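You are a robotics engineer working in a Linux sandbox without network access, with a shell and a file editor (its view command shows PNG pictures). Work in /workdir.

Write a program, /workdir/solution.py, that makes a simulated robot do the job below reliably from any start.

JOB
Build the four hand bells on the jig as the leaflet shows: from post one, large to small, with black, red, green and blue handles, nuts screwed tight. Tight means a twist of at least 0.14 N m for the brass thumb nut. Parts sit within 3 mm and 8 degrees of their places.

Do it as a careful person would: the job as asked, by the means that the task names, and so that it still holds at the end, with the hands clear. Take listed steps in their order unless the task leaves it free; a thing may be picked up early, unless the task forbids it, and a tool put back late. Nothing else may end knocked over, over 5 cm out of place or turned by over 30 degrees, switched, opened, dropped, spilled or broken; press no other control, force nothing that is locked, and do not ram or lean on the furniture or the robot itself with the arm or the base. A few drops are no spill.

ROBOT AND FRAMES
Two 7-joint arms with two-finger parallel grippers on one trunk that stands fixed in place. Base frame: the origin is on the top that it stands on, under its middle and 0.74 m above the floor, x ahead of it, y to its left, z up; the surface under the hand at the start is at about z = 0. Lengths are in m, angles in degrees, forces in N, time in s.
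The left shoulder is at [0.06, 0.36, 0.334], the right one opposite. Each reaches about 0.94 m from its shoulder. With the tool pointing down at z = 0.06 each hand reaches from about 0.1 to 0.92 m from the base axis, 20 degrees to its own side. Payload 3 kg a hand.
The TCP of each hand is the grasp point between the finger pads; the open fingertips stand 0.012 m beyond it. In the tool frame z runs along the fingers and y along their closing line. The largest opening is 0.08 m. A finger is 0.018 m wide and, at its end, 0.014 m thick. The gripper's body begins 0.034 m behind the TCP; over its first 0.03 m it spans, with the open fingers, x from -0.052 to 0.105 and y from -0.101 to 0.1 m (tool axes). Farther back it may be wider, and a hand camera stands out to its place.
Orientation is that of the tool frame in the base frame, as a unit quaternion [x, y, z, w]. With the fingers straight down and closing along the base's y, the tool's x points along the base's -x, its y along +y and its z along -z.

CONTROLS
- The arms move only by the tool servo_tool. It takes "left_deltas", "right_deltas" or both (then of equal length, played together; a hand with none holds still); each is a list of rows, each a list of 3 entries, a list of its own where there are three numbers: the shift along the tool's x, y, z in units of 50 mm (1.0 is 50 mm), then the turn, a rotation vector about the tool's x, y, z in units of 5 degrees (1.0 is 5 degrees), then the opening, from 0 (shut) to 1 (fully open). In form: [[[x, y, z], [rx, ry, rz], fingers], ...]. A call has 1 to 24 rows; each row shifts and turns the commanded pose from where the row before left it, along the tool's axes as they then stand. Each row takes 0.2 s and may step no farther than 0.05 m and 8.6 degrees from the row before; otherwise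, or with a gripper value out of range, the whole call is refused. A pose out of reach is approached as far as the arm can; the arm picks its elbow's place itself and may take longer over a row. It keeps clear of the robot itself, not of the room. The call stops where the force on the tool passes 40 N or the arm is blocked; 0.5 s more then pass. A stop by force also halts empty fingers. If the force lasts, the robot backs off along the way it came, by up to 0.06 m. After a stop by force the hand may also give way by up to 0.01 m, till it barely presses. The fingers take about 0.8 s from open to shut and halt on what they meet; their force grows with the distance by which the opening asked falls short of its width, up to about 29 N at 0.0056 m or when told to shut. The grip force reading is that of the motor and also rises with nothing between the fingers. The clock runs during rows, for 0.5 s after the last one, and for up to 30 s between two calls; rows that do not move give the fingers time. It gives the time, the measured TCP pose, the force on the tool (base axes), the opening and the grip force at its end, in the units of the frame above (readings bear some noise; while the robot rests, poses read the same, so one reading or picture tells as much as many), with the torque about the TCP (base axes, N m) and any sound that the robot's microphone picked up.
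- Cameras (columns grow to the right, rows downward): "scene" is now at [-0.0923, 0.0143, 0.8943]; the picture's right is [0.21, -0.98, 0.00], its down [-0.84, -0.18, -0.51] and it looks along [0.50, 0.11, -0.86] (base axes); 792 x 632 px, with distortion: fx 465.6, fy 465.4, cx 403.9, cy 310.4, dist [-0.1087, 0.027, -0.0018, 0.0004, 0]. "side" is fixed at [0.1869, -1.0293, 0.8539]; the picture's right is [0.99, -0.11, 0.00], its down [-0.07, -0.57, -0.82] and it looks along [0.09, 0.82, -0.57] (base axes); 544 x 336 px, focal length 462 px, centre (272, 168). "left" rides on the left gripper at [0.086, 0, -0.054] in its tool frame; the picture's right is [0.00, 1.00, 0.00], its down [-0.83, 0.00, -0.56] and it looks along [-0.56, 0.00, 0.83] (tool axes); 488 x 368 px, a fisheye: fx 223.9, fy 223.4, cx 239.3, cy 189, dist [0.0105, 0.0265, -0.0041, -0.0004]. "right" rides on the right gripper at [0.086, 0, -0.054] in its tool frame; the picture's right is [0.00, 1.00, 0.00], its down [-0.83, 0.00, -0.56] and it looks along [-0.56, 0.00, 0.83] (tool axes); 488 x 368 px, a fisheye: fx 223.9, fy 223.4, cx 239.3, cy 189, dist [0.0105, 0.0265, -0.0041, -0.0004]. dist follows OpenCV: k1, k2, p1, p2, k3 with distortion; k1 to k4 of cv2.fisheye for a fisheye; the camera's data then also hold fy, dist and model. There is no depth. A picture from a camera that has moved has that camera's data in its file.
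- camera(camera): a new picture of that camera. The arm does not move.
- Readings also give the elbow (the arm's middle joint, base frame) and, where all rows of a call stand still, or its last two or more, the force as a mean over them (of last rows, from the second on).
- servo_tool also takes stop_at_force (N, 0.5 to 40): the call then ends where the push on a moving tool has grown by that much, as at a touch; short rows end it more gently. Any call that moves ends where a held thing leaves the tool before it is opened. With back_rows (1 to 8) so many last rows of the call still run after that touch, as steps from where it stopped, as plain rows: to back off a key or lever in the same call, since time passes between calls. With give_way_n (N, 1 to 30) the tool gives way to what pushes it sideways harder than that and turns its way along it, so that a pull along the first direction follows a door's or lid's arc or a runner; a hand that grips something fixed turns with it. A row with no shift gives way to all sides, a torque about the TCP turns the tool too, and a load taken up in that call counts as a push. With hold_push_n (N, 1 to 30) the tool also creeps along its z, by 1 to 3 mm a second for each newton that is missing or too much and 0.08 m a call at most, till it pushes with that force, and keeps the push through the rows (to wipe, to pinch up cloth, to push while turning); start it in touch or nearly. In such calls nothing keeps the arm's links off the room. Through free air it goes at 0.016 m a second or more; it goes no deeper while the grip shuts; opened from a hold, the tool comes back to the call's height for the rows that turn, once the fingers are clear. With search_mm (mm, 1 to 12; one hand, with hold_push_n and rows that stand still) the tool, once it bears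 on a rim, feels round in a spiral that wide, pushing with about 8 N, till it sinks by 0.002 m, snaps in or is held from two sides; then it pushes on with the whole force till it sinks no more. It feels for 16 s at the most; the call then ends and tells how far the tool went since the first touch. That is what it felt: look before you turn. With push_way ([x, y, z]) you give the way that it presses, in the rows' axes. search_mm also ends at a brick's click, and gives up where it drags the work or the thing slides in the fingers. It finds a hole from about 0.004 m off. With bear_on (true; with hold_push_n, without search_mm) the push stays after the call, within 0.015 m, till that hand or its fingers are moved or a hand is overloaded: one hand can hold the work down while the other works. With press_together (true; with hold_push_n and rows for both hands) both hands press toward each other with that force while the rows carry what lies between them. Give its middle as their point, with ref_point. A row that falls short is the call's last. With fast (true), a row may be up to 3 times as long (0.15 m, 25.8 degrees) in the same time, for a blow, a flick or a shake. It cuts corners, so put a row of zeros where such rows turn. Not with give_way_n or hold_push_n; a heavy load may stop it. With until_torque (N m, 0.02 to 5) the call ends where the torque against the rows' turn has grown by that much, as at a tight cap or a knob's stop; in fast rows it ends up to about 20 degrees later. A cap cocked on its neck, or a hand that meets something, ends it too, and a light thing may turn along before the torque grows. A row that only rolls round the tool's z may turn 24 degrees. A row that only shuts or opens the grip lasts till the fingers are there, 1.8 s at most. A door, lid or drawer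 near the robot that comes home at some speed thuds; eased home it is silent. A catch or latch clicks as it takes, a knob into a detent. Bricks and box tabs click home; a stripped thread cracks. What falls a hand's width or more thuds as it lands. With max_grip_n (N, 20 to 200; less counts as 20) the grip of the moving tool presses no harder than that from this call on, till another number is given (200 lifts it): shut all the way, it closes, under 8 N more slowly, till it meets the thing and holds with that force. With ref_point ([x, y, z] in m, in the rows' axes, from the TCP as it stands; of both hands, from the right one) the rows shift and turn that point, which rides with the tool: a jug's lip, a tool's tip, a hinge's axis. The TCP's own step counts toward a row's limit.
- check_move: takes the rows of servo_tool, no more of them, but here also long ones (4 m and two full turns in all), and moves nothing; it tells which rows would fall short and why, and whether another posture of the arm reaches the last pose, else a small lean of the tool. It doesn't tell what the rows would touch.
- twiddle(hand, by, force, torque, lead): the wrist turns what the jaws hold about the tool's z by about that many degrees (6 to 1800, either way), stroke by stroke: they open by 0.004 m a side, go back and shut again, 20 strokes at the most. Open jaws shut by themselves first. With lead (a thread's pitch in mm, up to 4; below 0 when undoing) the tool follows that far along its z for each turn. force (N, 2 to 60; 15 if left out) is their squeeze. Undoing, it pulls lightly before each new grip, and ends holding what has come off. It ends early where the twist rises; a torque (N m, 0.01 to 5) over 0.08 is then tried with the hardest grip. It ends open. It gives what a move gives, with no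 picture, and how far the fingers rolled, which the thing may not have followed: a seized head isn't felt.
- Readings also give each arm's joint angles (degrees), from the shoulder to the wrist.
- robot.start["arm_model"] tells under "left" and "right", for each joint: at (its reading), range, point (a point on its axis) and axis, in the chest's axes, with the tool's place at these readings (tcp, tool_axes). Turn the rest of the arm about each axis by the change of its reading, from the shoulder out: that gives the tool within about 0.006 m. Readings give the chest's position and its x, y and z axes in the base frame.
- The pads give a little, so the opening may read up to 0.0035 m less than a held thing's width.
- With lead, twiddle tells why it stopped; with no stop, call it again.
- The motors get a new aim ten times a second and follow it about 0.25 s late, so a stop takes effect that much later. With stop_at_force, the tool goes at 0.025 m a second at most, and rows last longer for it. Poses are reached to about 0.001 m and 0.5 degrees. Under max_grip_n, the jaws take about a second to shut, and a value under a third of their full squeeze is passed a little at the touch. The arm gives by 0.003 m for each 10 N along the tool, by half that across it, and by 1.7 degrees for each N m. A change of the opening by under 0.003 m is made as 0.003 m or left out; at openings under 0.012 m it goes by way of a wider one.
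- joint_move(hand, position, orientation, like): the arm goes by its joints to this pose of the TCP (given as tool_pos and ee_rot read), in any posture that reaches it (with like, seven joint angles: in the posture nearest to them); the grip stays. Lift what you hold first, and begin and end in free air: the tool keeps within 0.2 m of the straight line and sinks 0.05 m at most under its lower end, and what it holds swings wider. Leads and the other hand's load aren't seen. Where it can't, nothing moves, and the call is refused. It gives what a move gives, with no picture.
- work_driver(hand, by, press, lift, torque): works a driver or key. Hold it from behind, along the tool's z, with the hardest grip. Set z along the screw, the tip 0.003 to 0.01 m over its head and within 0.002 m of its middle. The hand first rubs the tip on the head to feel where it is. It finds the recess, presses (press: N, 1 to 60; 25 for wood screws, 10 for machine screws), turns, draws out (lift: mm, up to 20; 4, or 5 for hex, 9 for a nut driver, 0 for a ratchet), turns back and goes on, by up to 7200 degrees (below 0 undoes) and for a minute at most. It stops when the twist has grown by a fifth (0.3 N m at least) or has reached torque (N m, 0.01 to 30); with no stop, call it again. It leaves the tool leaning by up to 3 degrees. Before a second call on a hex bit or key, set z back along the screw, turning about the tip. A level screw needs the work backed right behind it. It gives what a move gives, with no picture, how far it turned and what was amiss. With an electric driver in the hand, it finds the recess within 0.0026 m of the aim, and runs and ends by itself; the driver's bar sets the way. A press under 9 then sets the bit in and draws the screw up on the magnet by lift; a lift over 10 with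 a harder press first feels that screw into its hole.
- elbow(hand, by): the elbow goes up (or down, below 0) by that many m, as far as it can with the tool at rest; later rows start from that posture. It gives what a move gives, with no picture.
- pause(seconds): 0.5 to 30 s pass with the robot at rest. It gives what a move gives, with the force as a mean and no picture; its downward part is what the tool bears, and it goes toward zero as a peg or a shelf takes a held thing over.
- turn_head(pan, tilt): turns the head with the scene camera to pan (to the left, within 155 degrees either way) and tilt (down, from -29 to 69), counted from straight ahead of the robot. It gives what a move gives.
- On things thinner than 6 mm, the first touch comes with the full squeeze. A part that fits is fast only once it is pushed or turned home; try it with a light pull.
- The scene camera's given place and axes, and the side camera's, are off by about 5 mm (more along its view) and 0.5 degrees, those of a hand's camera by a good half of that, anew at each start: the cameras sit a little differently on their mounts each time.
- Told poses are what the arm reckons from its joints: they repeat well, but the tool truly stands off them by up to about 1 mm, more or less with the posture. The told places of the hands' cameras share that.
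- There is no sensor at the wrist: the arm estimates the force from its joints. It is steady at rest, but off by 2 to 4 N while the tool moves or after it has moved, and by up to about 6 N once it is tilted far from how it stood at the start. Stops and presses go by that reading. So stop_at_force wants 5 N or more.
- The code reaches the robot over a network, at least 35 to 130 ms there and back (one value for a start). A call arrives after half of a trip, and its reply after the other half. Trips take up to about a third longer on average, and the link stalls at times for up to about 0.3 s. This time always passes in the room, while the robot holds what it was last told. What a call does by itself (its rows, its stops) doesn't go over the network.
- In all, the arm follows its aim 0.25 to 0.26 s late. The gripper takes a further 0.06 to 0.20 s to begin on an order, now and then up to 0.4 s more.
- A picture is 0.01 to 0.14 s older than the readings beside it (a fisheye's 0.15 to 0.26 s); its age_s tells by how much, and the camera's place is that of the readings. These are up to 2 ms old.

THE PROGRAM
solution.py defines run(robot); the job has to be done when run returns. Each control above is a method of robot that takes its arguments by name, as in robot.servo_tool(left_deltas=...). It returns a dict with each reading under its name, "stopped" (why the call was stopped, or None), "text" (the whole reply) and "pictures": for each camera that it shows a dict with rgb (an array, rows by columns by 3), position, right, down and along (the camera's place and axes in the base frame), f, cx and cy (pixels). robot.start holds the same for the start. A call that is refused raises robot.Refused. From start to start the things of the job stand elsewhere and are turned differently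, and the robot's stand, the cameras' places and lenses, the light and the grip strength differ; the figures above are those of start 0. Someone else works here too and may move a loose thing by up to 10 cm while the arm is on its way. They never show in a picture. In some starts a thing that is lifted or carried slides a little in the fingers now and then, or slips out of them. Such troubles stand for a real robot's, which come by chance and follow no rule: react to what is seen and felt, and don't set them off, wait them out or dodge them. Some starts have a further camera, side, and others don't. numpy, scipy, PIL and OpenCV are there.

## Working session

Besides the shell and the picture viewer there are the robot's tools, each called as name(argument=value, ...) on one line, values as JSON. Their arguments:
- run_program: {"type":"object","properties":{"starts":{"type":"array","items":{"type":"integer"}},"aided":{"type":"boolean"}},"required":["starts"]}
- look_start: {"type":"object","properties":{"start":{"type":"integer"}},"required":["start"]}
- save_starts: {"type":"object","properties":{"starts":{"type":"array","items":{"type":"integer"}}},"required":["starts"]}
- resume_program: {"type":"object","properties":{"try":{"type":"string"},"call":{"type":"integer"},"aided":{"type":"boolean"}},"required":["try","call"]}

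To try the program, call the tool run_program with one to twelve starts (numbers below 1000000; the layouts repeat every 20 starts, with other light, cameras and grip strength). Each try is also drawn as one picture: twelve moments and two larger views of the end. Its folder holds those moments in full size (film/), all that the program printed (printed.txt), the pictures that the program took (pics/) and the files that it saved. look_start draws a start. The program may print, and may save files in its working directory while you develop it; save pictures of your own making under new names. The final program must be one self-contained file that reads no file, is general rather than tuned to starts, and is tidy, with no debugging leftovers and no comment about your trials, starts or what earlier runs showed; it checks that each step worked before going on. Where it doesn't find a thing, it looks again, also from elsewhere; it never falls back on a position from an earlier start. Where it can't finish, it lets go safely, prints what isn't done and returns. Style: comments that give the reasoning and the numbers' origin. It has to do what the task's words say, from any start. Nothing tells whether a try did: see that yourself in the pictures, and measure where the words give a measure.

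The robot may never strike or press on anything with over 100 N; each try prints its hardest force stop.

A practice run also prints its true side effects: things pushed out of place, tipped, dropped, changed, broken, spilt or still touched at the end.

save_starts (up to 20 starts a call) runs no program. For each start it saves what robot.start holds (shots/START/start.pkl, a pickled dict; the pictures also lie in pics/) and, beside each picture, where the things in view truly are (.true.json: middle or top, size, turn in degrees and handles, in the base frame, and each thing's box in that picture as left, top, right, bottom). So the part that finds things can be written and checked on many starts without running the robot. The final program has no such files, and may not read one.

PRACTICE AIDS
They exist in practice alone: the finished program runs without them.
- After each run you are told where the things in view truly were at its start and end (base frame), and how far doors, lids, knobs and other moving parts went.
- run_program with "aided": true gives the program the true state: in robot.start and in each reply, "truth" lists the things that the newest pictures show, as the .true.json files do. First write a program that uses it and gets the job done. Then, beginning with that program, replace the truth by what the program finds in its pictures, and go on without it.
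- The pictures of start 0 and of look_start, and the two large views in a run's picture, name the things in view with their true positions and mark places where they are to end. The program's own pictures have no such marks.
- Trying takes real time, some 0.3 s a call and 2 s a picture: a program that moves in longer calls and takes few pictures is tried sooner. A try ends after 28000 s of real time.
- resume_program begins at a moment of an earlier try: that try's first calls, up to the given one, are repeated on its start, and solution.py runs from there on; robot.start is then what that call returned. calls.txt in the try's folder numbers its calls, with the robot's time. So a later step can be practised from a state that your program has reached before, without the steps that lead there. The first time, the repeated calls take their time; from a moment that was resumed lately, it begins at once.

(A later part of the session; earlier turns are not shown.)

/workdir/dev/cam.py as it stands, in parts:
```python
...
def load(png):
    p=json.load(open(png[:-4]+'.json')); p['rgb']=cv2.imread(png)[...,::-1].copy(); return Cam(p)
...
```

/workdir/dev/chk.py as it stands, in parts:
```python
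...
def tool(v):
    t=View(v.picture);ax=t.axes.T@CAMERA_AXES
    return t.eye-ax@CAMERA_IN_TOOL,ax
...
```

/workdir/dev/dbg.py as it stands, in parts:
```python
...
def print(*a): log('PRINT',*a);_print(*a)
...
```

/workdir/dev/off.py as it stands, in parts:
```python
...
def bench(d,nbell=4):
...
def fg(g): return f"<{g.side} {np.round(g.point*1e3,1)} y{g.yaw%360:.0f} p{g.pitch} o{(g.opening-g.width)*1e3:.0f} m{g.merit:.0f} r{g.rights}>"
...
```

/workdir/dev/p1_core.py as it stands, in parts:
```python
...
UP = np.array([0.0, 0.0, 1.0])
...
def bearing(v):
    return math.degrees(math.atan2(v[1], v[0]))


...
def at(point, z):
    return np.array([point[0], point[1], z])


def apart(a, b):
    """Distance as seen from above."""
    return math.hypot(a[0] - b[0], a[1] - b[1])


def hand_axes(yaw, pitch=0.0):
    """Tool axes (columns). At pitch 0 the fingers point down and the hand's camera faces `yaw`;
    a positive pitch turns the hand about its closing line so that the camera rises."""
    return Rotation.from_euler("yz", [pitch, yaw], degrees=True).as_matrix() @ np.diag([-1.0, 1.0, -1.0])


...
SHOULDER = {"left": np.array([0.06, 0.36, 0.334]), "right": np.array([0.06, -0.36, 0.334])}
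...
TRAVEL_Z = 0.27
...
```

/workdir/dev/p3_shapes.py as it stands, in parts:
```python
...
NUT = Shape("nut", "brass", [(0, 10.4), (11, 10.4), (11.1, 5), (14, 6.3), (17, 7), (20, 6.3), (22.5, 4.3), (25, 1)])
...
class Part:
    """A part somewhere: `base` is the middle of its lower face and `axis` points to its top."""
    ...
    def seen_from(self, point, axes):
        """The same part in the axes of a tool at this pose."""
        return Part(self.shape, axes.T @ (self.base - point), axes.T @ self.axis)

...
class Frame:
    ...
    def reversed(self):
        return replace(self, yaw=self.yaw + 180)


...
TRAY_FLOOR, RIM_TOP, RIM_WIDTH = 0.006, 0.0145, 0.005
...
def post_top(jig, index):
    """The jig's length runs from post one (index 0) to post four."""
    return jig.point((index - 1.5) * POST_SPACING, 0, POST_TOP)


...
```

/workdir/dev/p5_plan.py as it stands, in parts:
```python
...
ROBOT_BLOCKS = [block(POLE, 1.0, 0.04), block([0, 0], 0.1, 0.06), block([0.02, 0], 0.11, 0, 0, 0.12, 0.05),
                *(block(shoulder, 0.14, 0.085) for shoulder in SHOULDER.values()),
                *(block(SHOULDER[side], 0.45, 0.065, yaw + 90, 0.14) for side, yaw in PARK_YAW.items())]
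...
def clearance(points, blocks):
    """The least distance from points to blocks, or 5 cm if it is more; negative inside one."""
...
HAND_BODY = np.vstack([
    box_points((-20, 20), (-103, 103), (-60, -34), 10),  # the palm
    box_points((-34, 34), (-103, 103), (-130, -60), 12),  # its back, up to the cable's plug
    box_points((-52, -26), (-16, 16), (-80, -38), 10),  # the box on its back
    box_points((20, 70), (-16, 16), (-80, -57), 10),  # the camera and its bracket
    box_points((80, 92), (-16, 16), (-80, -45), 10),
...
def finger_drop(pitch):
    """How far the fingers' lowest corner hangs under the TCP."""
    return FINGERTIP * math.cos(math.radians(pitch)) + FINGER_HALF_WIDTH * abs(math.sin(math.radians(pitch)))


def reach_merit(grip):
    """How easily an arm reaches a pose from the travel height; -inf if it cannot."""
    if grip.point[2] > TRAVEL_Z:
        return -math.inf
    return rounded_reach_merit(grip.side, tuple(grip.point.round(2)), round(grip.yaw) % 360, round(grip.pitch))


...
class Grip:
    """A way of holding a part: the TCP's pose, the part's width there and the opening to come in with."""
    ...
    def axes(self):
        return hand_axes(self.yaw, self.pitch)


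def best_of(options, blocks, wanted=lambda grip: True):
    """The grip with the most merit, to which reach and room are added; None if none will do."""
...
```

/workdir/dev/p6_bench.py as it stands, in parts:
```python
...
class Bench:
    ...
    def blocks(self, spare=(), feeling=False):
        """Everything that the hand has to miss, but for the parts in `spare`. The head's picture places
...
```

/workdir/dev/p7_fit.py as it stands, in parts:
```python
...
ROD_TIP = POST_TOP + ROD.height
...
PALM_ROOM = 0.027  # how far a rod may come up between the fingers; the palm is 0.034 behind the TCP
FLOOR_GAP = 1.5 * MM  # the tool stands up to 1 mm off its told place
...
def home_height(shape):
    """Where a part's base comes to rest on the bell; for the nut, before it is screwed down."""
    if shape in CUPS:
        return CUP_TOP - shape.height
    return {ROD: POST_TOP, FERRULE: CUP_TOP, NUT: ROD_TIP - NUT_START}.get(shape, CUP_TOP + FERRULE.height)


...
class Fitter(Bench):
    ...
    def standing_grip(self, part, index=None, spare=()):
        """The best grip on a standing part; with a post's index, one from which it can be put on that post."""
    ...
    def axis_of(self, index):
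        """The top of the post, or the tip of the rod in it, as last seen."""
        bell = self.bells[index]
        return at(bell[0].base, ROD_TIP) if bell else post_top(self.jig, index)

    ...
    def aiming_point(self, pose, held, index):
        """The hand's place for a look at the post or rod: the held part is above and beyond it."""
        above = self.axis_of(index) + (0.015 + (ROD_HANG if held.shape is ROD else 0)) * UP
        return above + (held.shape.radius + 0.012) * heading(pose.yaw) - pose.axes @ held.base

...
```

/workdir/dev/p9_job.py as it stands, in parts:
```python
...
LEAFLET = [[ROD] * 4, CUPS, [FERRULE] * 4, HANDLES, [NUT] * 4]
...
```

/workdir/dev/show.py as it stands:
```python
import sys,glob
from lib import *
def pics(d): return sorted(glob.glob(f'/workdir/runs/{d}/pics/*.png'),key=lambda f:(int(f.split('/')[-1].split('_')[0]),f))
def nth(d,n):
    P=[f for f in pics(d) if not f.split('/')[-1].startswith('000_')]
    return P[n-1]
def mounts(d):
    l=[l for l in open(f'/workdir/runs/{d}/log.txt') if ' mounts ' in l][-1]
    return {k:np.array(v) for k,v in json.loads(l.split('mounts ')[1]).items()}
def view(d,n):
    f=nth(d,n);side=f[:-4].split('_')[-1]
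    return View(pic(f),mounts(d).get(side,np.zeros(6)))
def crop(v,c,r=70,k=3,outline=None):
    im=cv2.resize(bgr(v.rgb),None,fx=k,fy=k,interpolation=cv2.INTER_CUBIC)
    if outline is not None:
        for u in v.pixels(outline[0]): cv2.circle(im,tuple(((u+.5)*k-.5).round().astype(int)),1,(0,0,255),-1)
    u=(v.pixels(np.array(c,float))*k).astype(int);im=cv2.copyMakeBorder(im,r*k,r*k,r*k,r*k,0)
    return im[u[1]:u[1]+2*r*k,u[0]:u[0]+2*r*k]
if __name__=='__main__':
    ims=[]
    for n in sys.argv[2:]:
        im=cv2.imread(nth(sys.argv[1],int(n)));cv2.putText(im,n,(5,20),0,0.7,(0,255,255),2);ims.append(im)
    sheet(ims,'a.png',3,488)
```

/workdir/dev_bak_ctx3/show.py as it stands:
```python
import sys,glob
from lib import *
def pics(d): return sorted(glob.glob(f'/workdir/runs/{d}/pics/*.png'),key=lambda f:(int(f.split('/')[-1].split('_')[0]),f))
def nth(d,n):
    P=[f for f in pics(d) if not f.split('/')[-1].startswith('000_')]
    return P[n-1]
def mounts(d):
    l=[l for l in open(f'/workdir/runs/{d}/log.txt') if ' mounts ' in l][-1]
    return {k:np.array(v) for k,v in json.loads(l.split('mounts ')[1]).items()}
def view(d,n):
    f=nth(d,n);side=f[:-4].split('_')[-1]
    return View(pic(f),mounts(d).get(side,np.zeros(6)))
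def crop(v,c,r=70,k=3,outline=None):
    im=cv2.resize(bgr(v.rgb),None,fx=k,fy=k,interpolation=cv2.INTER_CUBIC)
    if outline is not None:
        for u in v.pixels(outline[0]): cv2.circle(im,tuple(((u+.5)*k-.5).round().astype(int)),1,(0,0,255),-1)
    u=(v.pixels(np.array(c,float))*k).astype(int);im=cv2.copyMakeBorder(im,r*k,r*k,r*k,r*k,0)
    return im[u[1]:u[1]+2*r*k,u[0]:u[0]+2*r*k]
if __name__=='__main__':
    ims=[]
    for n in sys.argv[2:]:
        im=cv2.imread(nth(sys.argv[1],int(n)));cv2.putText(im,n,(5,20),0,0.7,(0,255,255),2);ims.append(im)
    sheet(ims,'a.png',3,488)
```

```bash
cd /workdir/dev; sed -n 1,150p p1_core.py; cat chk.py | head -30; cat rep.py | head -30; cat mk.sh
```

```text
"""Builds four hand bells on their jig: rods, cups, ferrules, handles and nuts, as the leaflet shows.

The head's camera finds the jig and the two trays; the hands' cameras find the parts, by laying the
outlines of their known shapes on the pictures. Each part is looked at again just before it is
taken, felt onto its post or rod, and seen in its place before the next one is fetched. Parts that
lie on their side or have fallen are stood up first. Poses of a hand are chosen by merit: points for
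reach, for room and for handiness, of which only the differences count.

Lengths are in metres and angles in degrees, in the base frame unless a comment says otherwise.
The sizes of parts, fixtures and hands were measured in the cameras' pictures.
"""
import math
import time
from contextlib import contextmanager, suppress
from dataclasses import dataclass, replace
from functools import cache, cached_property
from itertools import product
from operator import itemgetter

import cv2
import numpy as np
from scipy import ndimage
from scipy.optimize import least_squares, linear_sum_assignment
from scipy.spatial.transform import Rotation

MM = 0.001
UP = np.array([0.0, 0.0, 1.0])


class Trouble(Exception):
    """A step did not work out; the caller looks again and retries, or gives the step up."""


class Short(Trouble):
    """An arm did not get to where it was sent."""


class Missing(Trouble):
    """A search of the whole table found no part that a hand can take."""


@contextmanager
def noting_failure(failures, thing):
    """Adds a thing to a list if the steps inside run into trouble."""
    try:
        yield
    except Trouble:
        failures.append(thing)
        raise


# ---------------------------------------------------------------------------------- geometry

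def unit(v):
    return v / np.linalg.norm(v, axis=-1, keepdims=True)


def heading(yaw):
    """The level unit vector at this angle from the base's x."""
    return np.array([math.cos(math.radians(yaw)), math.sin(math.radians(yaw)), 0.0])


def bearing(v):
    return math.degrees(math.atan2(v[1], v[0]))


def wrap(angle, period=360.0):
    return (angle + period / 2) % period - period / 2


def at(point, z):
    return np.array([point[0], point[1], z])


def apart(a, b):
    """Distance as seen from above."""
    return math.hypot(a[0] - b[0], a[1] - b[1])


def hand_axes(yaw, pitch=0.0):
    """Tool axes (columns). At pitch 0 the fingers point down and the hand's camera faces `yaw`;
    a positive pitch turns the hand about its closing line so that the camera rises."""
    return Rotation.from_euler("yz", [pitch, yaw], degrees=True).as_matrix() @ np.diag([-1.0, 1.0, -1.0])


# -------------------------------------------------------------------------------- kinematics

# Link lengths and joint ranges as robot.start["arm_model"] lays them out.
UPPER_ARM, FOREARM, KNEE, WRIST_OFFSET, HAND_LENGTH = 0.316, 0.384, 0.0825, 0.088, 0.207
SHOULDER = {"left": np.array([0.06, 0.36, 0.334]), "right": np.array([0.06, -0.36, 0.334])}
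# The fourth joint is kept above 45: the arm is straight, and can pull no more, at 27.
JOINT_LOW = np.array([-164, -99, -164, 45, -164, -33, -209])
JOINT_HIGH = np.array([164, 99, 164, 174, 164, 179, 119])


def angle_about(a, b, axis):
    return np.degrees(np.arctan2((np.cross(a, b) * axis).sum(-1), (a * b).sum(-1)))


def postures(side, point, axes):
    """Joint angles (rows) that reach a tool pose. The last joint is swept; it fixes the wrist's
    centre, the triangle shoulder-elbow-wrist gives the elbow, and the joint axes give the rest."""
    mirror = 1 if side == "right" else -1
    q7 = np.tile(np.arange(JOINT_LOW[6], JOINT_HIGH[6], 3.0), 2)
    branch = np.repeat([1, -1], len(q7) // 2)
    roll = np.radians(q7 * mirror)[:, None]
    offset = -np.cos(roll) * axes[:, 0] + np.sin(roll) * axes[:, 1]
    axis6 = np.cross(offset, axes[:, 2])
    span = point - HAND_LENGTH * axes[:, 2] - WRIST_OFFSET * offset - SHOULDER[side]
    length, along = np.linalg.norm(span, axis=1), unit(span)
    upper, fore = math.hypot(UPPER_ARM, KNEE), math.hypot(FOREARM, KNEE)
    with np.errstate(invalid="ignore", divide="ignore"):
        inner = np.arccos((upper ** 2 + fore ** 2 - length ** 2) / (2 * upper * fore))
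        q4 = np.pi - inner + math.atan2(KNEE, UPPER_ARM) + math.atan2(KNEE, FOREARM)
        slant = np.arcsin(upper * np.sin(inner) / length) + math.atan2(KNEE, FOREARM)
        share = (along * axis6).sum(1)
        across = unit(axis6 - share[:, None] * along)
        cosine = -share / np.sqrt(1 - share ** 2) / np.tan(slant)
        sine = branch * np.sqrt(1 - cosine ** 2)
    swing = cosine[:, None] * across + sine[:, None] * np.cross(along, across)
    axis5 = np.cos(slant)[:, None] * along + np.sin(slant)[:, None] * swing
    axis4 = np.cross(along, swing)
    axis3 = np.cos(slant - q4)[:, None] * along + np.sin(slant - q4)[:, None] * swing
    q5, q6 = angle_about(axis4, axis6, axis5), angle_about(axis5, axes[:, 2], axis6)
    found = []
    for lean in (1, -1):
        # Within 4 degrees of upright, the first and third joints turn alike; the first then takes it all.
        q1 = np.where(axis3[:, 2] > math.cos(math.radians(4)), np.arctan2(-axis4[:, 0], axis4[:, 1]),
                      np.arctan2(lean * axis3[:, 1], lean * axis3[:, 0]))
        q2 = np.arctan2(axis3[:, 0] * np.cos(q1) + axis3[:, 1] * np.sin(q1), axis3[:, 2])
        q3 = angle_about(np.c_[-np.sin(q1), np.cos(q1), 0 * q1], axis4, axis3)
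        found.append(np.c_[mirror * np.degrees(q1), np.degrees(q2), mirror * q3, np.degrees(q4), mirror * q5, q6, q7])
    found = np.vstack(found)
    return found[np.isfinite(found).all(1)]


def best_posture(side, point, axes, slack=0):
    """The easiest elbow-up posture for a pose and its ease (higher is better), or (None, -inf). Plans
    keep a margin in each joint, of which `slack` degrees are given up."""
    q = postures(side, point, axes)
    # A degree of the elbow's range is worth more travel of the hand than one of any other joint.
    room = (np.minimum(q - JOINT_LOW, JOINT_HIGH - q) * [1, 1, 1, 2.5, 1, 1, 1]).min(1)
    usable = (room > 8 - slack) & (abs(q[:, 2]) < 60 + slack) & (abs(q[:, 4]) < 75 + slack)
    if not usable.any():
        return None, -math.inf
    ease = np.where(usable, np.minimum(room, 40) - 0.25 * abs(q[:, 2]) - 0.1 * abs(q[:, 4]), -math.inf)
    return q[ease.argmax()], ease.max()


# ------------------------------------------------------------------------------------ cameras
from show import *
def mount_of(d,side):
    vs=[View(pic(nth(d,n))) for n in range(2,10) if side in nth(d,n)]
    return fit_mount(vs[:4])[0]
def tool(v):
    t=View(v.picture);ax=t.axes.T@CAMERA_AXES
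    return t.eye-ax@CAMERA_IN_TOOL,ax
if __name__=='__main__':
  ims=[]
  for d,n,xy,i,k in (('047_start111',110,(0.295,0.073),3,3),('047_start111',95,(0.295,0.307),0,3),('048_start110',94,(0.242,0.054),2,3),('048_start110',95,(0.242,0.054),2,3),('048_start110',96,(0.242,0.054),2,3),('048_start110',136,(0.242,0.054),2,4),('048_start110',148,(0.242,0.054),2,4),('048_start110',149,(0.242,0.054),2,4)):
    v=View(pic(nth(d,n)),mount_of(d,'right'));p,ax=tool(v)
    bell=[Part(s[i],at(xy,home_height(s[i])),UP) for s in LEAFLET[:k]]
    tip=at(xy,ROD_TIP);sh,s=fit_tip(v,bell,tip)
    shape=LEAFLET[k][i]
    yaw=bearing(-ax[:,0]) ;pitch=math.degrees(math.asin(-ax[2,0]*-1)) 
    base=p-grip_height(shape)*UP
    held,hs=fit_standing([v],shape,base,5*MM)
    f=lambda e:np.round([e@heading(yaw)*1e3,e@heading(yaw+90)*1e3],1)
    print(d,n,'yaw',round(yaw),'pitch',round(pitch),'tip shift',f(sh),round(s,2),'held shift',f(held.base-base),round(hs,2),'tcp',p.round(4))
    out=joined(shaft_outline(v,tip+sh,0.01),shape.outline(v,base))
    ims.append(cv2.resize(crop(v,(tip+base)/2,75,4,out),(380,380)))
  cv2.imwrite('a.png',np.vstack([np.hstack(ims[i:i+4]) for i in range(0,len(ims),4)]))
from aims import *
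import pickle
class FakeRobot:
    class Refused(Exception): pass
    def __init__(s): s.start=pickle.load(open(glob.glob('/workdir/shots/*/start.pkl')[0],'rb'))
ALLSH={s.name:s for s in [ROD,*CUPS,FERRULE,*HANDLES,NUT]}
def parse_parts(txt):
    out=[]
    for m in re.finditer(r'([a-z][a-z ]*?)@\((.*?)\)(?:ax(-?\d+)/(\d+))?',txt):
        sh=ALLSH[m[1].strip()]
        ax=UP if m[3] is None else math.sin(math.radians(int(m[4])))*heading(int(m[3]))+math.cos(math.radians(int(m[4])))*UP
        out.append(Part(FALLEN_ROD if sh is ROD and m[3] else sh,vec(m[2]),ax))
    return out
def replay(d,call):
    """the bench as the log knew it at a call"""
    b=Builder(FakeRobot())
    v=view(d,1);mid=np.array([0.35,0.1,0])
    b.jig=find_frame(v,'jig',JIG_SIZE,PLATE_TOP,mid,0.6)
    b.trays={c:find_frame(v,c,s,TRAY_FLOOR,mid,0.6) for c,(s,_) in TRAYS.items()}
    b.clutter=find_clutter(v,[b.jig,*b.trays.values()])
    for s,m in mounts(d).items(): b.arms[s].mount=m
    for l in open(f'/workdir/runs/{d}/log.txt'):
        if int(l.split()[0][1:])>call: break
        if m:=re.match(r'c\d+ p\d+ jig \((.*?)\) (-?[\d.]+)',l): b.jig=Frame(vec(m[1]),float(m[2]),*JIG_SIZE)
        if m:=re.match(r'c\d+ p\d+ stock \((.*?)\) (-?[\d.]+)(.*)',l):
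            c=min(b.trays,key=lambda c:apart(b.trays[c].centre,vec(m[1])))
            b.trays[c]=Frame(vec(m[1]),float(m[2]),*TRAYS[c][0]);b.loose[c]=parse_parts(m[3])
        if m:=re.match(r'c\d+ p\d+ recognise (.*)',l):
            p=parse_parts(m[1])[1]
            for i in range(4):
#!/bin/bash
# usage: mk.sh [extra files]  -> builds ../solution.py from p[0-9]_*.py and the extras; with none, the log lines are stripped
cd /workdir/dev
python - "$@" <<'P'
import sys,glob,re
text="\n\n\n".join(open(f).read().strip("\n") for f in sorted(glob.glob('p[0-9]_*.py'))+sys.argv[1:])+"\n"
if len(sys.argv)==1:
    text=re.sub(r'(?m)^ *log\(.*\n','',text)
    # section rules of one width
    text=re.sub(r'(?m)^# -{5,} (.*)$',lambda m:"# "+"-"*(117-len(m[1]))+" "+m[1],text)
open('../solution.py','w').write(text)
P
python -m py_compile ../solution.py
```

```bash
cd /workdir/dev; grep "finds no way" ../runs/050_start134/printed.txt | sort | uniq -c; cat > o134.py <<'E'
from off import *
from chk import tool
d='050_start134'
b=bench(d);print(b.jig.centre,b.jig.yaw,[post_top(b.jig,i).round(3) for i in range(4)],{c:t.centre.round(3) for c,t in b.trays.items()})
if post_top(b.jig,3)[1]<post_top(b.jig,0)[1]: b.jig=b.jig.reversed()
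for n in range(60,145):
    f=nth(d,n);v=b.V(n);p,ax=tool(v)
    if apart(p,post_top(b.jig,3))<0.07: print(n,f[-9:-4],p.round(3),'yaw',round(bearing(-ax[:,0])),'pitch',round(math.degrees(math.asin(ax[2,0]))))
for i in range(4): b.bells[i]=[Part(s[i],at(post_top(b.jig,i),home_height(s[i])),UP) for s in LEAFLET[:4 if i==3 else 5]]
v=b.V(142);p,ax=tool(v);print('pick',p.round(3),round(bearing(-ax[:,0])),round(math.degrees(math.asin(ax[2,0]))))
nut=Part(NUT,at(p,TRAY_FLOOR),UP)
b.arms['left'].parked=True
for side in SHOULDER:
  for pitch in (0,15,30,45,-15,-25):
    g=Grip(side,nut.base+max(0.0055,finger_drop(pitch)+FLOOR_GAP)*UP,0,pitch,0.0208,0.033)
    held=nut.seen_from(g.point,g.axes);out=[]
    z=max(home_height(NUT), ROD_TIP - PALM_ROOM + (g.axes @ held.base)[2])
    for yaw in range(0,360,15):
        o=replace(g,point=at(b.axis_of(3),z)-hand_axes(yaw,pitch)@held.base,yaw=yaw)
        r=best_of([o],b.blocks(b.bells[3]),lambda pose: reach_merit(replace(pose, point=b.aiming_point(pose, held, 3))) > -math.inf)
        if r: out.append(f"{yaw}:{r.merit:.0f}"+(str(b.aiming_point(r,held,3).round(3)) if side=='right' else ''))
    print(side,pitch,*out)
print(fg(b.standing_grip(nut,3)))
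E
python o134.py
```

```text
      6 Setback: the right arm finds no way to [0.203 0.307 0.176]
      1 Setback: the right arm finds no way to [0.203 0.307 0.177]
      6 Setback: the right arm finds no way to [0.209 0.317 0.176]
      1 Setback: the right arm finds no way to [0.209 0.317 0.177]
      1 Setback: the right arm finds no way to [0.219 0.322 0.176]
      5 Setback: the right arm finds no way to [0.219 0.323 0.176]
      1 Setback: the right arm finds no way to [0.219 0.323 0.177]
[0.22 0.18 0.  ] -92.8 [array([0.22, 0.3 , 0.07]), array([0.22, 0.22, 0.07]), array([0.22, 0.15, 0.07]), array([0.21, 0.07, 0.07])] {'felt': array([0.34, 0.49, 0.  ]), 'card': array([ 0.33, -0.12,  0.  ])}
65 right [0.23 0.24 0.18] yaw 45 pitch 15
66 right [0.23 0.23 0.2 ] yaw 45 pitch 15
70 right [0.25 0.3  0.18] yaw 0 pitch 15
71 right [0.24 0.3  0.2 ] yaw 0 pitch 15
88 right [0.24 0.23 0.2 ] yaw 30 pitch 0
96 right [0.21 0.32 0.2 ] yaw 120 pitch -15
97 right [0.23 0.29 0.2 ] yaw 120 pitch -15
pick [ 0.34 -0.06  0.09] 0 0
left 0
left 15
left 30
left 45 0:95 15:89 300:68 315:69 345:80
left -15
left -25
right 0 105:63[0.22 0.32 0.18] 120:79[0.21 0.32 0.18] 135:78[0.21 0.32 0.18] 150:78[0.2  0.31 0.18] 165:78[0.2  0.31 0.18]
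right 15 0:78[0.25 0.3  0.18]
right 30 0:99[0.25 0.3  0.18] 15:82[0.24 0.31 0.18] 270:73[0.22 0.28 0.18] 285:44[0.23 0.28 0.18] 300:60[0.23 0.28 0.18] 315:76[0.24 0.29 0.18] 330:76[0.24 0.29 0.18] 345:80[0.24 0.3  0.18]
right 45 0:105[0.25 0.3  0.18] 300:84[0.23 0.28 0.18] 315:80[0.24 0.29 0.18] 345:86[0.24 0.3  0.18]
right -15 105:91[0.22 0.32 0.18] 120:105[0.21 0.32 0.18] 135:105[0.21 0.32 0.18] 150:101[0.2  0.31 0.18] 165:101[0.2  0.31 0.18] 180:100[0.2  0.3  0.18]
right -25 90:79[0.22 0.32 0.18] 105:89[0.22 0.32 0.18] 120:105[0.21 0.32 0.18] 135:97[0.21 0.32 0.18] 150:92[0.2  0.31 0.18] 165:92[0.2  0.31 0.18] 180:105[0.2  0.3  0.18]
<right [343.3 -57.   19.5] y0 p0 o12 m117 rFalse>
```

```bash
cd /workdir/dev; cat p8_right.py; grep -h REFUSED ../runs/0[34]*/log.txt | cut -d' ' -f3- | sed 's/([^)]*)//' | sort | uniq -c | sort -rn | head
```

```text
# ---------------------------------------------------- parts that lie, lean or are hemmed in

PAD_REACH = 7 * MM  # the pads end 9.4 mm beyond the TCP, and have to pass a round part's widest line


def righting(held):
    """The hand's pitch that brings a held part most nearly upright, and the tilt that remains. The pitch
    is limited by where the hand's camera or its back meets the floor; a rod's shank must also face the camera."""
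    limits = (-62, -45) if held.shape is FALLEN_ROD else (-45, 60) if grip_height(held.shape) > 0.03 else (-30, 45)
    pitch = np.clip(math.degrees(math.atan2(held.axis[0], -held.axis[2])), *limits)
    return pitch, held.carried(np.zeros(3), hand_axes(0, pitch)).tilt


def safe_tilt(shape):
    """A part let go at this tilt falls back on its base: two thirds of the angle at which it would tip.
    The slender handle gets less, and a rod has to go straight into a holder."""
    if shape is FALLEN_ROD:
        return 2
    return 6 if shape in HANDLES else 2 / 3 * math.degrees(math.atan2(shape.profile[0, 1], 0.45 * shape.height))


def lying_holds(part):
    """Yields the ways to close on a part that does not stand: the hand's yaw, the point between the
    fingers, how far (mm) that is from the usual place, the span that they have to straddle, and the
    sine of their skew. Fingers that close askew mostly turn a part till it lies along their pads."""
    shape, surface, usual = part.shape, part.surface(), grip_height(part.shape)
    rod = shape is FALLEN_ROD
    for turn, off_mark in product(range(0, 360, 15), (0, -10, -19, 10, 20, 30) if rod else (0,)):
        yaw = bearing(part.axis) + turn
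        across = heading(yaw + 90)
        skew = abs(part.axis @ across)
        height = usual + off_mark * MM if rod else np.interp(skew, (0.2, 1), (usual, shape.height / 2))
        centre = part.base + height * part.axis
        between = (surface - centre)[abs((surface - centre) @ heading(yaw)) < FINGER_HALF_WIDTH + 1 * MM] @ across
        yield yaw, centre + (between.min() + between.max()) / 2 * across, off_mark, np.ptp(between), skew


def lying_grips(part, floor, side):
    """Yields an arm's grips on a part that does not stand. Those from which it can be stood up have the most merit."""
    shape = part.shape
    thickness = 2 * shape.radius_at(grip_height(shape))
    for yaw, centre, off_mark, span, skew in lying_holds(part):
        square = skew < 0.2
        width = thickness if square else min(thickness, shape.height)
        for pitch, extra in product((45, 35, 25, 12, 0, -12, -22, -30) if square else (0, 20, 40, -20), (0, 5, 10)):
            # The hand draws back along its fingers till they clear the floor, or (by some extra mm) a rim as well.
            axes, too_low = hand_axes(yaw, pitch), max(0, floor + FLOOR_GAP + finger_drop(pitch) - centre[2])
            back = too_low / math.cos(math.radians(pitch)) + extra * MM
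            if extra and back > PAD_REACH:
                continue
            point = centre - back * axes[:, 2]
            tilt = righting(pinched(part.seen_from(point, axes)))[1]
            rights = square and tilt <= safe_tilt(shape) and off_mark > -15
            # A grip across the part or from end to end is surer than one in between.
            awkward = 4 * back / MM + abs(pitch) + 20 * skew + 120 * skew * math.sqrt(max(0, 1 - skew ** 2))
            merit = (200 - 2 * tilt - 100 * skew - 8 * extra if rights else -awkward) - abs(off_mark)
            for play, shift in ((12, 0), (7, 0), (20, 0), (8, 3), (8, -3)):
                if span + play * MM <= FULL_OPENING:
                    yield Grip(side, point + shift * MM * heading(yaw), yaw, pitch, width, span + play * MM,
                               merit - abs(play - 12) - 3 * abs(shift), rights)


def pushes(part, floor, way):
    """Yields poses of the shut fingers just behind a part, as low as the floor or a rim lets them."""
    surface, ahead, itself = part.surface(), unit(way), np.array(part_blocks(part))
    crest = surface[:, 2].max()
    lows = [low + FLOOR_GAP for low in (floor, RIM_TOP, PLATE_TOP) if low + 7 * MM < crest]
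    for side, turn, pitch, low in product(SHOULDER, range(0, 360, 90), (0, 15, 30, 45, -15, -25), lows):
        axes = hand_axes(bearing(way) + turn, pitch)
        point = at(part.middle - FINGERTIP * axes[:, 2], low + finger_drop(pitch))
        fingers = point + finger_points(0, 0) @ axes.T
        point -= ((fingers[fingers[:, 2] < crest] @ ahead).max() - (surface @ ahead).min() + 3 * MM) * ahead
        if clearance(point + HAND_BODY @ axes.T, itself) > 4 * MM:
            # Side by side, the two fingers make a broader face than the back of one.
            merit = -8 * low / MM - abs(pitch) - 10 * (turn % 180 > 0)
            yield Grip(side, point, bearing(way) + turn, pitch, 0, 0, merit)


def presses(part):
    """Yields poses of the shut fingers on a part's top."""
    surface = part.surface()
    crest = surface[surface[:, 2] > surface[:, 2].max() - 0.3 * MM].mean(0)
    for side, yaw, pitch in product(SHOULDER, range(0, 360, 15), (0, 15, 30, 45, -15, -30)):
        # Pitched fingers press with the edge of their tips.
        point = crest - hand_axes(yaw, pitch) @ [-FINGER_HALF_WIDTH * np.sign(pitch), 0, FINGERTIP]
        for shift, turn in [(0, 0), *product((3, 6), (90, 270) if pitch else range(0, 360, 90))]:
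            yield Grip(side, point + shift * MM * heading(yaw + turn), yaw, pitch, 0, 0, -2 * abs(pitch) - 3 * shift)


class Righter(Fitter):
    """Gets parts to where they stand free."""

    def lying_grip(self, part, spare=(), must_right=False):
        """The best grip on a part that does not stand: if there is room, one from which it can be stood up."""
        # Only the nearer arm reaches the rods' holders.
        sides = [nearer_side(self.trays["felt"].centre)] if part.shape is FALLEN_ROD else SHOULDER
        options = [self.rated(grip) for side in sides for grip in lying_grips(part, self.floor_under(part.middle), side)
                   if grip.rights or not must_right]
        itself, blocks = np.array(part_blocks(part)), self.blocks([part, *spare], feeling=True)

        def passes(grip):
            hand = np.vstack([HAND_BODY, finger_points(grip.opening, grip.opening)])
            fingers = grip.point + finger_points(grip.width, grip.opening) @ grip.axes.T
            # Where the fingers' room is less than their error, the part is better laid in the open first.
            return (clearance(grip.point + hand @ grip.axes.T, itself) > 1.5 * MM
                    and (not grip.rights or clearance(fingers, blocks) > 2 * MM))

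        return best_of(options, blocks, passes)

    def stand_up(self, part, grip):
        """Turns a lying part upright, or first lays it where there is room for that."""
        into_holder = part.shape is FALLEN_ROD and grip.rights
        if into_holder:
            self.sight_holders()
        self.take(grip.side).go(grip.point + 0.07 * UP, grip.axes)
        self.close_on(part, grip)
        if into_holder and (pose := self.holder_pose(range(0, 360, 15))):
            self.rehouse(pose)
        else:
            self.set_down()

    def free_spots(self, blocks):
        """Some places on the floor for the held part, each with its merit."""
        shape, shoulder = self.held.shape, SHOULDER[self.grip.side]
        home = self.trays[tray_of(shape)].centre

        def merit(spot):
            room = min(clearance(spot[None], blocks) - shape.radius, 0.035) + elbow_room(spot, blocks)
            # An arm works most freely from 0.4 to 0.7 from its shoulder.
            awkward = max(0, abs(apart(spot, shoulder) - 0.55) - 0.15)
            # If the part has to be laid down again, the last place was no good.
            tried = sum(old.shape is shape and apart(spot, old.middle) < 0.03 for old in self.laid)
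            return 2000 * (room - 0.1 * apart(spot, home) - 0.3 * awkward) - 60 * tried

        spots = []
        for spot in sorted(level_grid(home, 0.36, 0.015).reshape(-1, 3), key=merit, reverse=True):
            if not self.remoteness(spot) and self.is_open(spot) and all(apart(spot, other) > 0.025 for other in spots):
                spots.append(at(spot, self.floor_under(spot)))
        return [(spot, merit(spot)) for spot in spots[:24]]

    def set_down(self, keep_free=()):
        """Puts the held part on a free spot: upright if the hand can turn it so far, else lying with
        its top away from the arm, which is how it is stood up most easily."""
        grip, held, shape = self.grip, self.held, self.held.shape
        arm, blocks = self.arms[grip.side], np.vstack([self.blocks(), *keep_free])
        tilts = {pitch: held.carried(np.zeros(3), hand_axes(0, pitch)).tilt for pitch in range(-50, 66, 5)}
        upright = [pitch for pitch in tilts if tilts[pitch] <= safe_tilt(shape) and shape is not FALLEN_ROD]
        at_rest = 90 + math.degrees(shape.dip)
        flat = min(range(-45, 46, 5), key=lambda pitch: abs(tilts[pitch] - at_rest) + 0.1 * abs(pitch))
        options = []
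        for (spot, merit), yaw, pitch in product(self.free_spots(blocks), range(0, 360, 20), [flat, *upright]):
            part = held.carried(np.zeros(3), hand_axes(yaw, pitch))
            off_line = abs(wrap(bearing(part.axis) - bearing(spot - SHOULDER[grip.side])))
            lift = max(-part.hoops()[..., 2].min(), finger_drop(pitch) + 0.5 * MM) + 0.5 * MM
            options.append(replace(grip, point=spot + lift * UP - at(part.middle, 0), yaw=yaw, pitch=pitch,
                                   opening=grip.width + PLAY,
                                   merit=merit + (300 - 3 * part.tilt if pitch in upright else -off_line)))

        def leads_on(pose):
            part = held.carried(pose.point, pose.axes)
            return (clearance(part.hoops().reshape(-1, 3), blocks) > 3 * MM
                    and (pose.pitch in upright or self.lying_grip(part, must_right=True)))

        pose = best_of(map(self.rated, options), blocks, leads_on)
        log("set_down", pose, held.carried(pose.point, pose.axes) if pose else None)
        if pose is None:
            raise Trouble(f"there is no room to put the {shape.name} down")
        with noting_failure(self.failed_grips, pose):
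            arm.go(pose.point + 0.05 * UP, pose.axes)
        self.check_hold()
        arm.lower_to(pose.point[2], step=3 * MM)
        self.let_go()
        self.note(held.carried(pose.point, pose.axes))
        if pose.pitch not in upright:
            self.laid.append(held.carried(pose.point, pose.axes))
        arm.move(arm.point + 0.06 * UP)

    def sight_holders(self):
        """Corrects the place of the rods' holders from a near view."""
        tray = self.trays["felt"]
        middle = tray.point(HOLDERS[0][0], 0, HOLDER_TOP)
        for view in self.views_of(middle, 0.18, [(bearing(middle - SHOULDER[nearer_side(middle)]), 0)]):
            self.trays["felt"] = refit_frame([view], tray, holders_outline, 4.5 * MM)[0]

    def holder_pose(self, yaws):
        """The hand's best pose for the held rod standing in an empty holder; None if there is none."""
        pitch = righting(self.held)[0]
        tops = [self.trays["felt"].point(*place, HOLDER_TOP) for place in HOLDERS]
        empty = [top for top in tops if all(apart(top, other.base) > 0.01 for other in self.loose["felt"])]
        options = [replace(self.grip, point=top - SHANK_LENGTH * UP - hand_axes(yaw, pitch) @ self.held.base,
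                           yaw=yaw, pitch=pitch, merit=0.0) for top, yaw in product(empty, yaws)]
        return best_of(map(self.rated, options), self.blocks())

    def rehouse(self, pose):
        """Puts the held rod back into a holder, from which it can be taken like the others."""
        arm = self.arms[pose.side]
        arm.go(at(pose.point, 0.2), pose.axes)
        self.check_hold()
        expected = self.held.carried(arm.reached, pose.axes).base
        base, yaw = fit_shank(arm.look(), expected)
        log("shank", pose, base - expected, yaw)
        self.held = self.held.moved(pose.axes.T @ (base - expected))
        pose = self.holder_pose(pose.yaw + self.trays["felt"].yaw - yaw + np.arange(0, 360, 90))
        log("pose", pose)
        if pose is None:
            raise Trouble("the hand finds no room over the holders")
        with noting_failure(self.failed_grips, pose):
            arm.go(pose.point + 0.06 * UP, pose.axes)
            self.feel_on(pose, pose.point + SHANK_LENGTH * UP)
        arm.rise()

    def ways_out(self, part):
        """The level shifts that bring a part into more room without meeting anything, the best first."""
        blocks = self.blocks([part])
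        footprint = part.hoops().reshape(-1, 3) * [1, 1, 0] + (self.floor_under(part.middle) + 2 * MM) * UP
        now, gains = min(0, clearance(footprint, blocks)), []
        for length, yaw in product((0.02, 0.03, 0.04), range(0, 360, 15)):
            way = length * heading(yaw)
            rooms = [clearance(footprint + share * way, blocks) for share in np.linspace(0.1, 1, 10)]
            inward = self.remoteness(part.middle) - self.remoteness(part.middle + way)
            if min(rooms) > now - 0.5 * MM and rooms[-1] > now and inward >= 0:
                gains.append((way, rooms[-1] + elbow_room(part.middle + way, blocks) + inward))
        return [way for way, _ in sorted(gains, key=score_of, reverse=True)]

    def nudge(self, part):
        """Slides a part that no grip gets at toward more room: pushed from the side if the fingertips
        can get low enough there, else pressed on from above. Returns whether they can get at it."""
        if part.shape is ROD:  # it stands in its holder
            return False
        blocks, ways = self.blocks([part], feeling=True), self.ways_out(part)
        lengthwise = [way for way in ways if abs(unit(way) @ part.axis) > 0.9]  # crosswise, it rolls from under them
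        for pressing, way in [*product([False], ways), *product([True], lengthwise[:3] + ways[:3])]:
            poses = presses(part) if pressing else pushes(part, self.floor_under(part.middle), way)
            start = best_of(map(self.rated, poses), blocks, lambda pose: all(
                best_of([replace(pose, point=pose.point + share * way)], blocks) for share in (0.35, 0.7, 1)))
            if start:
                break
        else:
            return False
        log("nudge", part, way, pressing, start)
        arm = self.take(start.side)
        arm.opening = 0
        self.failed_grips.append(start)  # if another nudge is needed here, this one was no good
        arm.go(start.point + 0.06 * UP, start.axes)
        touched = not arm.lower_to(start.point[2] - 4 * MM * pressing, step=3 * MM)
        if touched != pressing:
            raise Trouble(f"the fingertips did not come down by the {part.shape.name} as planned")
        # The parts weigh under a newton, so either force is ample and still gentle.
        arm.shove(way, **({"hold_push_n": 5} if pressing else {"stop_at_force": 12}))
        log("nudged", arm.reached - start.point, arm.reading("ft_force"))
        self.forget(part)
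        self.note(part.moved(way))
        arm.shove(0.02 * UP)
        return True

    def grip_on(self, part, index, spare=()):
        return self.standing_grip(part, index, spare) if part.upright else self.lying_grip(part, spare)

    def take_up(self, part, grip):
        """Picks a standing part up, or stands a lying one up. A failure counts against part and grip."""
        with noting_failure(self.failed_parts, part), noting_failure(self.failed_grips, grip):
            (self.pick_standing if part.upright else self.stand_up)(part, grip)

    def make_room(self, part, index):
        """Moves a cup or handle away that keeps the hand from a part. Returns whether there was one."""
        near = sorted((other for parts in self.loose.values() for other in parts
                       if other is not part and other.upright and other.shape in CUPS + HANDLES
                       and apart(other.middle, part.middle) < 0.16),
                      key=lambda other: apart(other.middle, part.middle))
        if not near or not self.grip_on(part, index, near):
            return False
        for other in sorted(near, key=lambda other: not self.grip_on(part, index, [other])):
            if grip := self.standing_grip(other):
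                log("make_room", other, grip)
                self.take_up(other, grip)
                self.set_down([block(part.middle, 0.03, 0.11)])  # out of the palm's way, which reaches 0.103
                return True
        return False
     16 REFUSED joint_move  it found no way there; nothing moved
```

```bash
cd /workdir/runs; ls -d *start14 *start34 *start54 *start74 *start94 *start114 2>/dev/null; for d in 032_start14 034_start34; do echo $d; grep -E " jig " $d/log.txt; grep -E "REFUSED|PRINT| pose |twiddle|hover" $d/log.txt | tail -n 16 | cut -c1-170; done; echo; grep REFUSED 0[34]*/log.txt | cut -c1-120
```

```text
023_start14
029_start14
030_start14
031_start14
032_start14
034_start34
032_start14
c59 p11 jig (215.5,184.5,0.0) 87.2000
c1038 p143 twiddle 20 2240.0000 (223.5,300.2,146.5) [-0.09, 0.0, -0.1] [62.8, 35.5, 15.0, 97.4, -9.9, 47.0, 64.0] 0.0330
c1039 p143 twiddle 20 2280.0000 (223.3,300.2,146.6) [0.01, -0.02, -0.18] [69.0, 34.8, 7.8, 97.5, -4.0, 46.7, 100.5] 0.0330
c1040 p143 twiddle 20 2320.0000 (223.2,300.1,146.6) [-0.2, 0.19, -0.16] [66.7, 35.1, 10.5, 97.4, -6.0, 46.9, 86.9] 0.0330
c1041 p143 twiddle 20 2360.0000 (223.4,300.5,146.3) [-0.1, -0.1, 0.0] [66.0, 35.2, 11.2, 97.3, -6.9, 46.9, 82.4] 0.0330
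c1042 p143 twiddle 20 2400.0000 (223.8,299.8,146.1) [-0.01, 0.17, -0.05] [62.7, 35.6, 15.0, 97.4, -9.8, 47.1, 63.3] 0.0340
c1043 p143 twiddle 20 2440.0000 (223.7,300.2,145.9) [-0.11, 0.04, -0.02] [68.9, 34.9, 7.9, 97.5, -4.0, 46.6, 99.6] 0.0320
c1044 p143 twiddle 20 2480.0000 (223.6,300.6,145.6) [-0.12, 0.0, -0.09] [66.6, 35.2, 10.5, 97.3, -6.1, 46.8, 85.8] 0.0315
c1045 p143 twiddle 20 2520.0000 (223.7,300.5,145.2) [-0.16, 0.03, -0.27] [65.9, 35.3, 11.4, 97.4, -6.9, 46.8, 81.1] 0.0325
c1046 p143 twiddle 20 2560.0000 (223.7,300.5,144.9) [0.03, 0.22, -0.1] [65.1, 35.6, 12.2, 96.9, -7.2, 47.5, 77.2] 0.0325
c1047 p143 twiddle 20 2600.0000 (223.6,300.8,144.4) [-0.05, -0.16, 0.0] [64.7, 35.7, 12.7, 97.0, -7.9, 47.2, 74.2] 0.0320
c1048 p143 STOP twiddle the twist at the wrist rose to the torque asked for
c1048 p143 twiddle 20 2622.0000 (223.3,301.0,144.7) [-0.02, 0.06, -0.11] [68.4, 35.3, 8.5, 97.0, -4.2, 47.1, 96.1] 0.0340
c1051 p143 PRINT the right arm fell short of [0.243 0.378 0.27 ]; trying again
c1053 p143 PRINT Stopped: the right arm fell short of [0.243 0.378 0.27 ]
c1055 p143 PRINT Stopped: the right arm fell short of [0.243 0.378 0.27 ]
c1055 p143 PRINT Not done: the nut of bell 4 is not tight
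034_start34
c58 p11 jig (216.5,184.5,0.0) 86.8000
c849 p123 hover <r (266.0,-181.5,22.4) y0 p30 o12 m105>
c856 p124 pose <r (218.6,224.1,157.5) y0 p30 o12 m120>
c872 p126 hover <r (215.9,224.9,152.5) y60 p0 o12 m105>
c876 p127 twiddle 90 900.0000 (219.4,223.4,150.2) [0.14, 0.16, 0.13] [63.5, 24.0, 11.6, 115.0, -6.9, 41.9, 19.6] 0.0317
c877 p127 twiddle 90 1800.0000 (219.7,223.8,148.8) [0.02, 0.0, 0.12] [64.8, 24.4, 10.2, 114.2, -5.6, 42.9, 19.4] 0.0320
c878 p127 STOP twiddle the twist at the wrist rose to the torque asked for
c878 p127 twiddle 90 2191.0000 (219.5,223.9,149.2) [0.01, -0.01, 0.09] [62.0, 24.6, 13.2, 114.3, -7.6, 42.9, 2.7] 0.0320
c907 p131 PRINT the right arm was stopped: stopped (right hand): the held thing left the tool; the commanded pose is now the measured one; trying again
c917 p133 hover <r (364.5,-85.5,21.4) y0 p15 o12 m111>
c924 p134 pose <r (222.3,300.5,157.1) y0 p15 o12 m93>
c940 p136 hover <r (223.0,301.5,152.5) y150 p0 o12 m68>
c944 p137 twiddle 20 900.0000 (223.4,301.1,150.9) [-0.09, 0.21, 0.07] [44.7, 42.0, 37.7, 94.4, -29.9, 54.3, -56.7] 0.0327
c945 p137 twiddle 20 1800.0000 (223.7,302.3,150.0) [-0.17, -0.04, 0.05] [71.6, 35.1, 5.0, 96.0, -2.7, 48.7, 107.9] 0.0317
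c946 p137 STOP twiddle the twist at the wrist rose to the torque asked for
c946 p137 twiddle 20 2199.0000 (223.8,301.0,149.5) [0.26, 0.1, 0.0] [53.9, 38.2, 25.8, 95.3, -19.1, 51.1, -0.9] 0.0320
c954 p137 PRINT All four bells are built and their nuts are tight.

032_start13/log.txt:c893 p130 REFUSED joint_move (239.5,-319.5,270.0) it found no way there; nothing moved
032_start7/log.txt:c884 p132 REFUSED joint_move (336.6,-71.4,270.0) it found no way there; nothing moved
034_start33/log.txt:c972 p137 REFUSED joint_move (235.6,-334.0,270.0) it found no way there; nothing moved
034_start33/log.txt:c977 p137 REFUSED joint_move (235.6,-334.0,270.0) it found no way there; nothing moved
034_start33/log.txt:c982 p138 REFUSED joint_move (208.2,-333.1,270.0) it found no way there; nothing moved
035_start24/log.txt:c915 p137 REFUSED joint_move (333.5,-73.4,270.0) it found no way there; nothing moved
035_start25/log.txt:c1063 p159 REFUSED joint_move (334.9,-71.2,270.0) it found no way there; nothing moved
035_start28/log.txt:c891 p130 REFUSED joint_move (243.9,-328.1,270.0) it found no way there; nothing moved
035_start28/log.txt:c896 p130 REFUSED joint_move (243.9,-328.1,270.0) it found no way there; nothing moved
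042_start40/log.txt:c1161 p190 REFUSED joint_move (291.8,443.6,270.0) it found no way there; nothing moved
042_start40/log.txt:c1172 p190 REFUSED joint_move (291.8,443.6,270.0) it found no way there; nothing moved
042_start56/log.txt:c616 p99 REFUSED joint_move (221.4,-272.1,270.0) it found no way there; nothing moved
042_start56/log.txt:c1021 p149 REFUSED joint_move (337.9,-186.9,270.0) it found no way there; nothing moved
046_start53/log.txt:c296 p49 REFUSED joint_move (200.6,286.8,270.0) it found no way there; nothing moved
046_start53/log.txt:c899 p137 REFUSED joint_move (240.7,-288.3,270.0) it found no way there; nothing moved
046_start53/log.txt:c899 p137 REFUSED joint_move (231.8,-288.0,270.0) it found no way there; nothing moved
```

```bash
cd /workdir/dev; mkdir -p old/v12; cp p[0-9]_*.py old/v12/; cat >> o134.py <<'E'
g=Grip('right',nut.base+0.0135*UP,0,0,0.0208,0.033);held=nut.seen_from(g.point,g.axes)
for yaw in range(105,180,15):
    o=replace(g,point=at(b.axis_of(3),0.1415)-hand_axes(yaw,0)@held.base,yaw=yaw)
    a=b.aiming_point(o,held,3)
    print(yaw,[round(clearance(p+HAND_BODY@o.axes.T,np.array(ROBOT_BLOCKS))*1e3) for p in (o.point,a,at(a,TRAVEL_Z))])
E
python o134.py | tail -n 5; cat mc.py | head -30; python -c "
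import pickle,sys
from rep import *
B=pickle.load(open('benches.pkl','rb'));print(type(B),len(B),list(B)[:30] if isinstance(B,dict) else B[0])"
```

```text
105 [6, -16, -16]
120 [14, -8, -8]
135 [13, -9, -9]
150 [13, -9, -9]
165 [13, -6, -6]
from rep import *
import time,sys
exec(open('dbg.py').read().split('_N=')[0])
def fits(b,p,blocks):
    s=p.hoops().reshape(-1,3);return clearance(s,blocks)>0 and b.is_open(p.middle) and abs(p.middle[1]-0.17)<0.6 and p.middle[0]>-0.05
def sample(b,shape,rng,roll):
    home=b.trays[tray_of(shape)].centre;blocks=b.blocks();blocks=blocks[~((blocks[:,4]>0.1)&(blocks[:,5]>0.03)&(blocks[:,7]==PLATE_TOP))] if 0 else blocks
    while True:
        c=home+at(rng.normal(0,0.09,2),0);yaw=rng.uniform(0,360)
        p=lying(shape,c,b.floor_under(c),yaw)
        if fits(b,p,blocks): break
    if rng.random()<roll:
        w=heading(yaw+90)*0.002
        for _ in range(80):
            q=p.moved(w)
            if not fits(b,q,blocks) or b.floor_under(q.middle)!=b.floor_under(p.middle): break
            p=q
    return p
if __name__=='__main__':
    rng=np.random.default_rng(1);name=sys.argv[1];shape=ALLSH[name] if name!='rod' else FALLEN_ROD
    out={}
    for d,calls in (('029_start14',(217,1082)),('029_start7',(190,470)),('029_start13',(200,520))):
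        b=replay(d,calls[0 if tray_of(shape)=='felt' else 1])
        for k in b.loose: b.loose[k]=[p for p in b.loose[k] if p.shape is not shape]
        for i in range(int(sys.argv[2])):
            p=sample(b,shape,rng,0.6);g=b.grip_on(p,0)
            if g: r='rights' if g.rights else 'flat'
            else:
                near=[o for ps in b.loose.values() for o in ps if o.upright and o.shape in CUPS+HANDLES and apart(o.middle,p.middle)<0.16]
                r='room' if near and b.grip_on(p,0,near) else 'none'
<class 'dict'> 5 ['037_start29', '037_start30', '038_start35', '038_start37', '038_start38']
```

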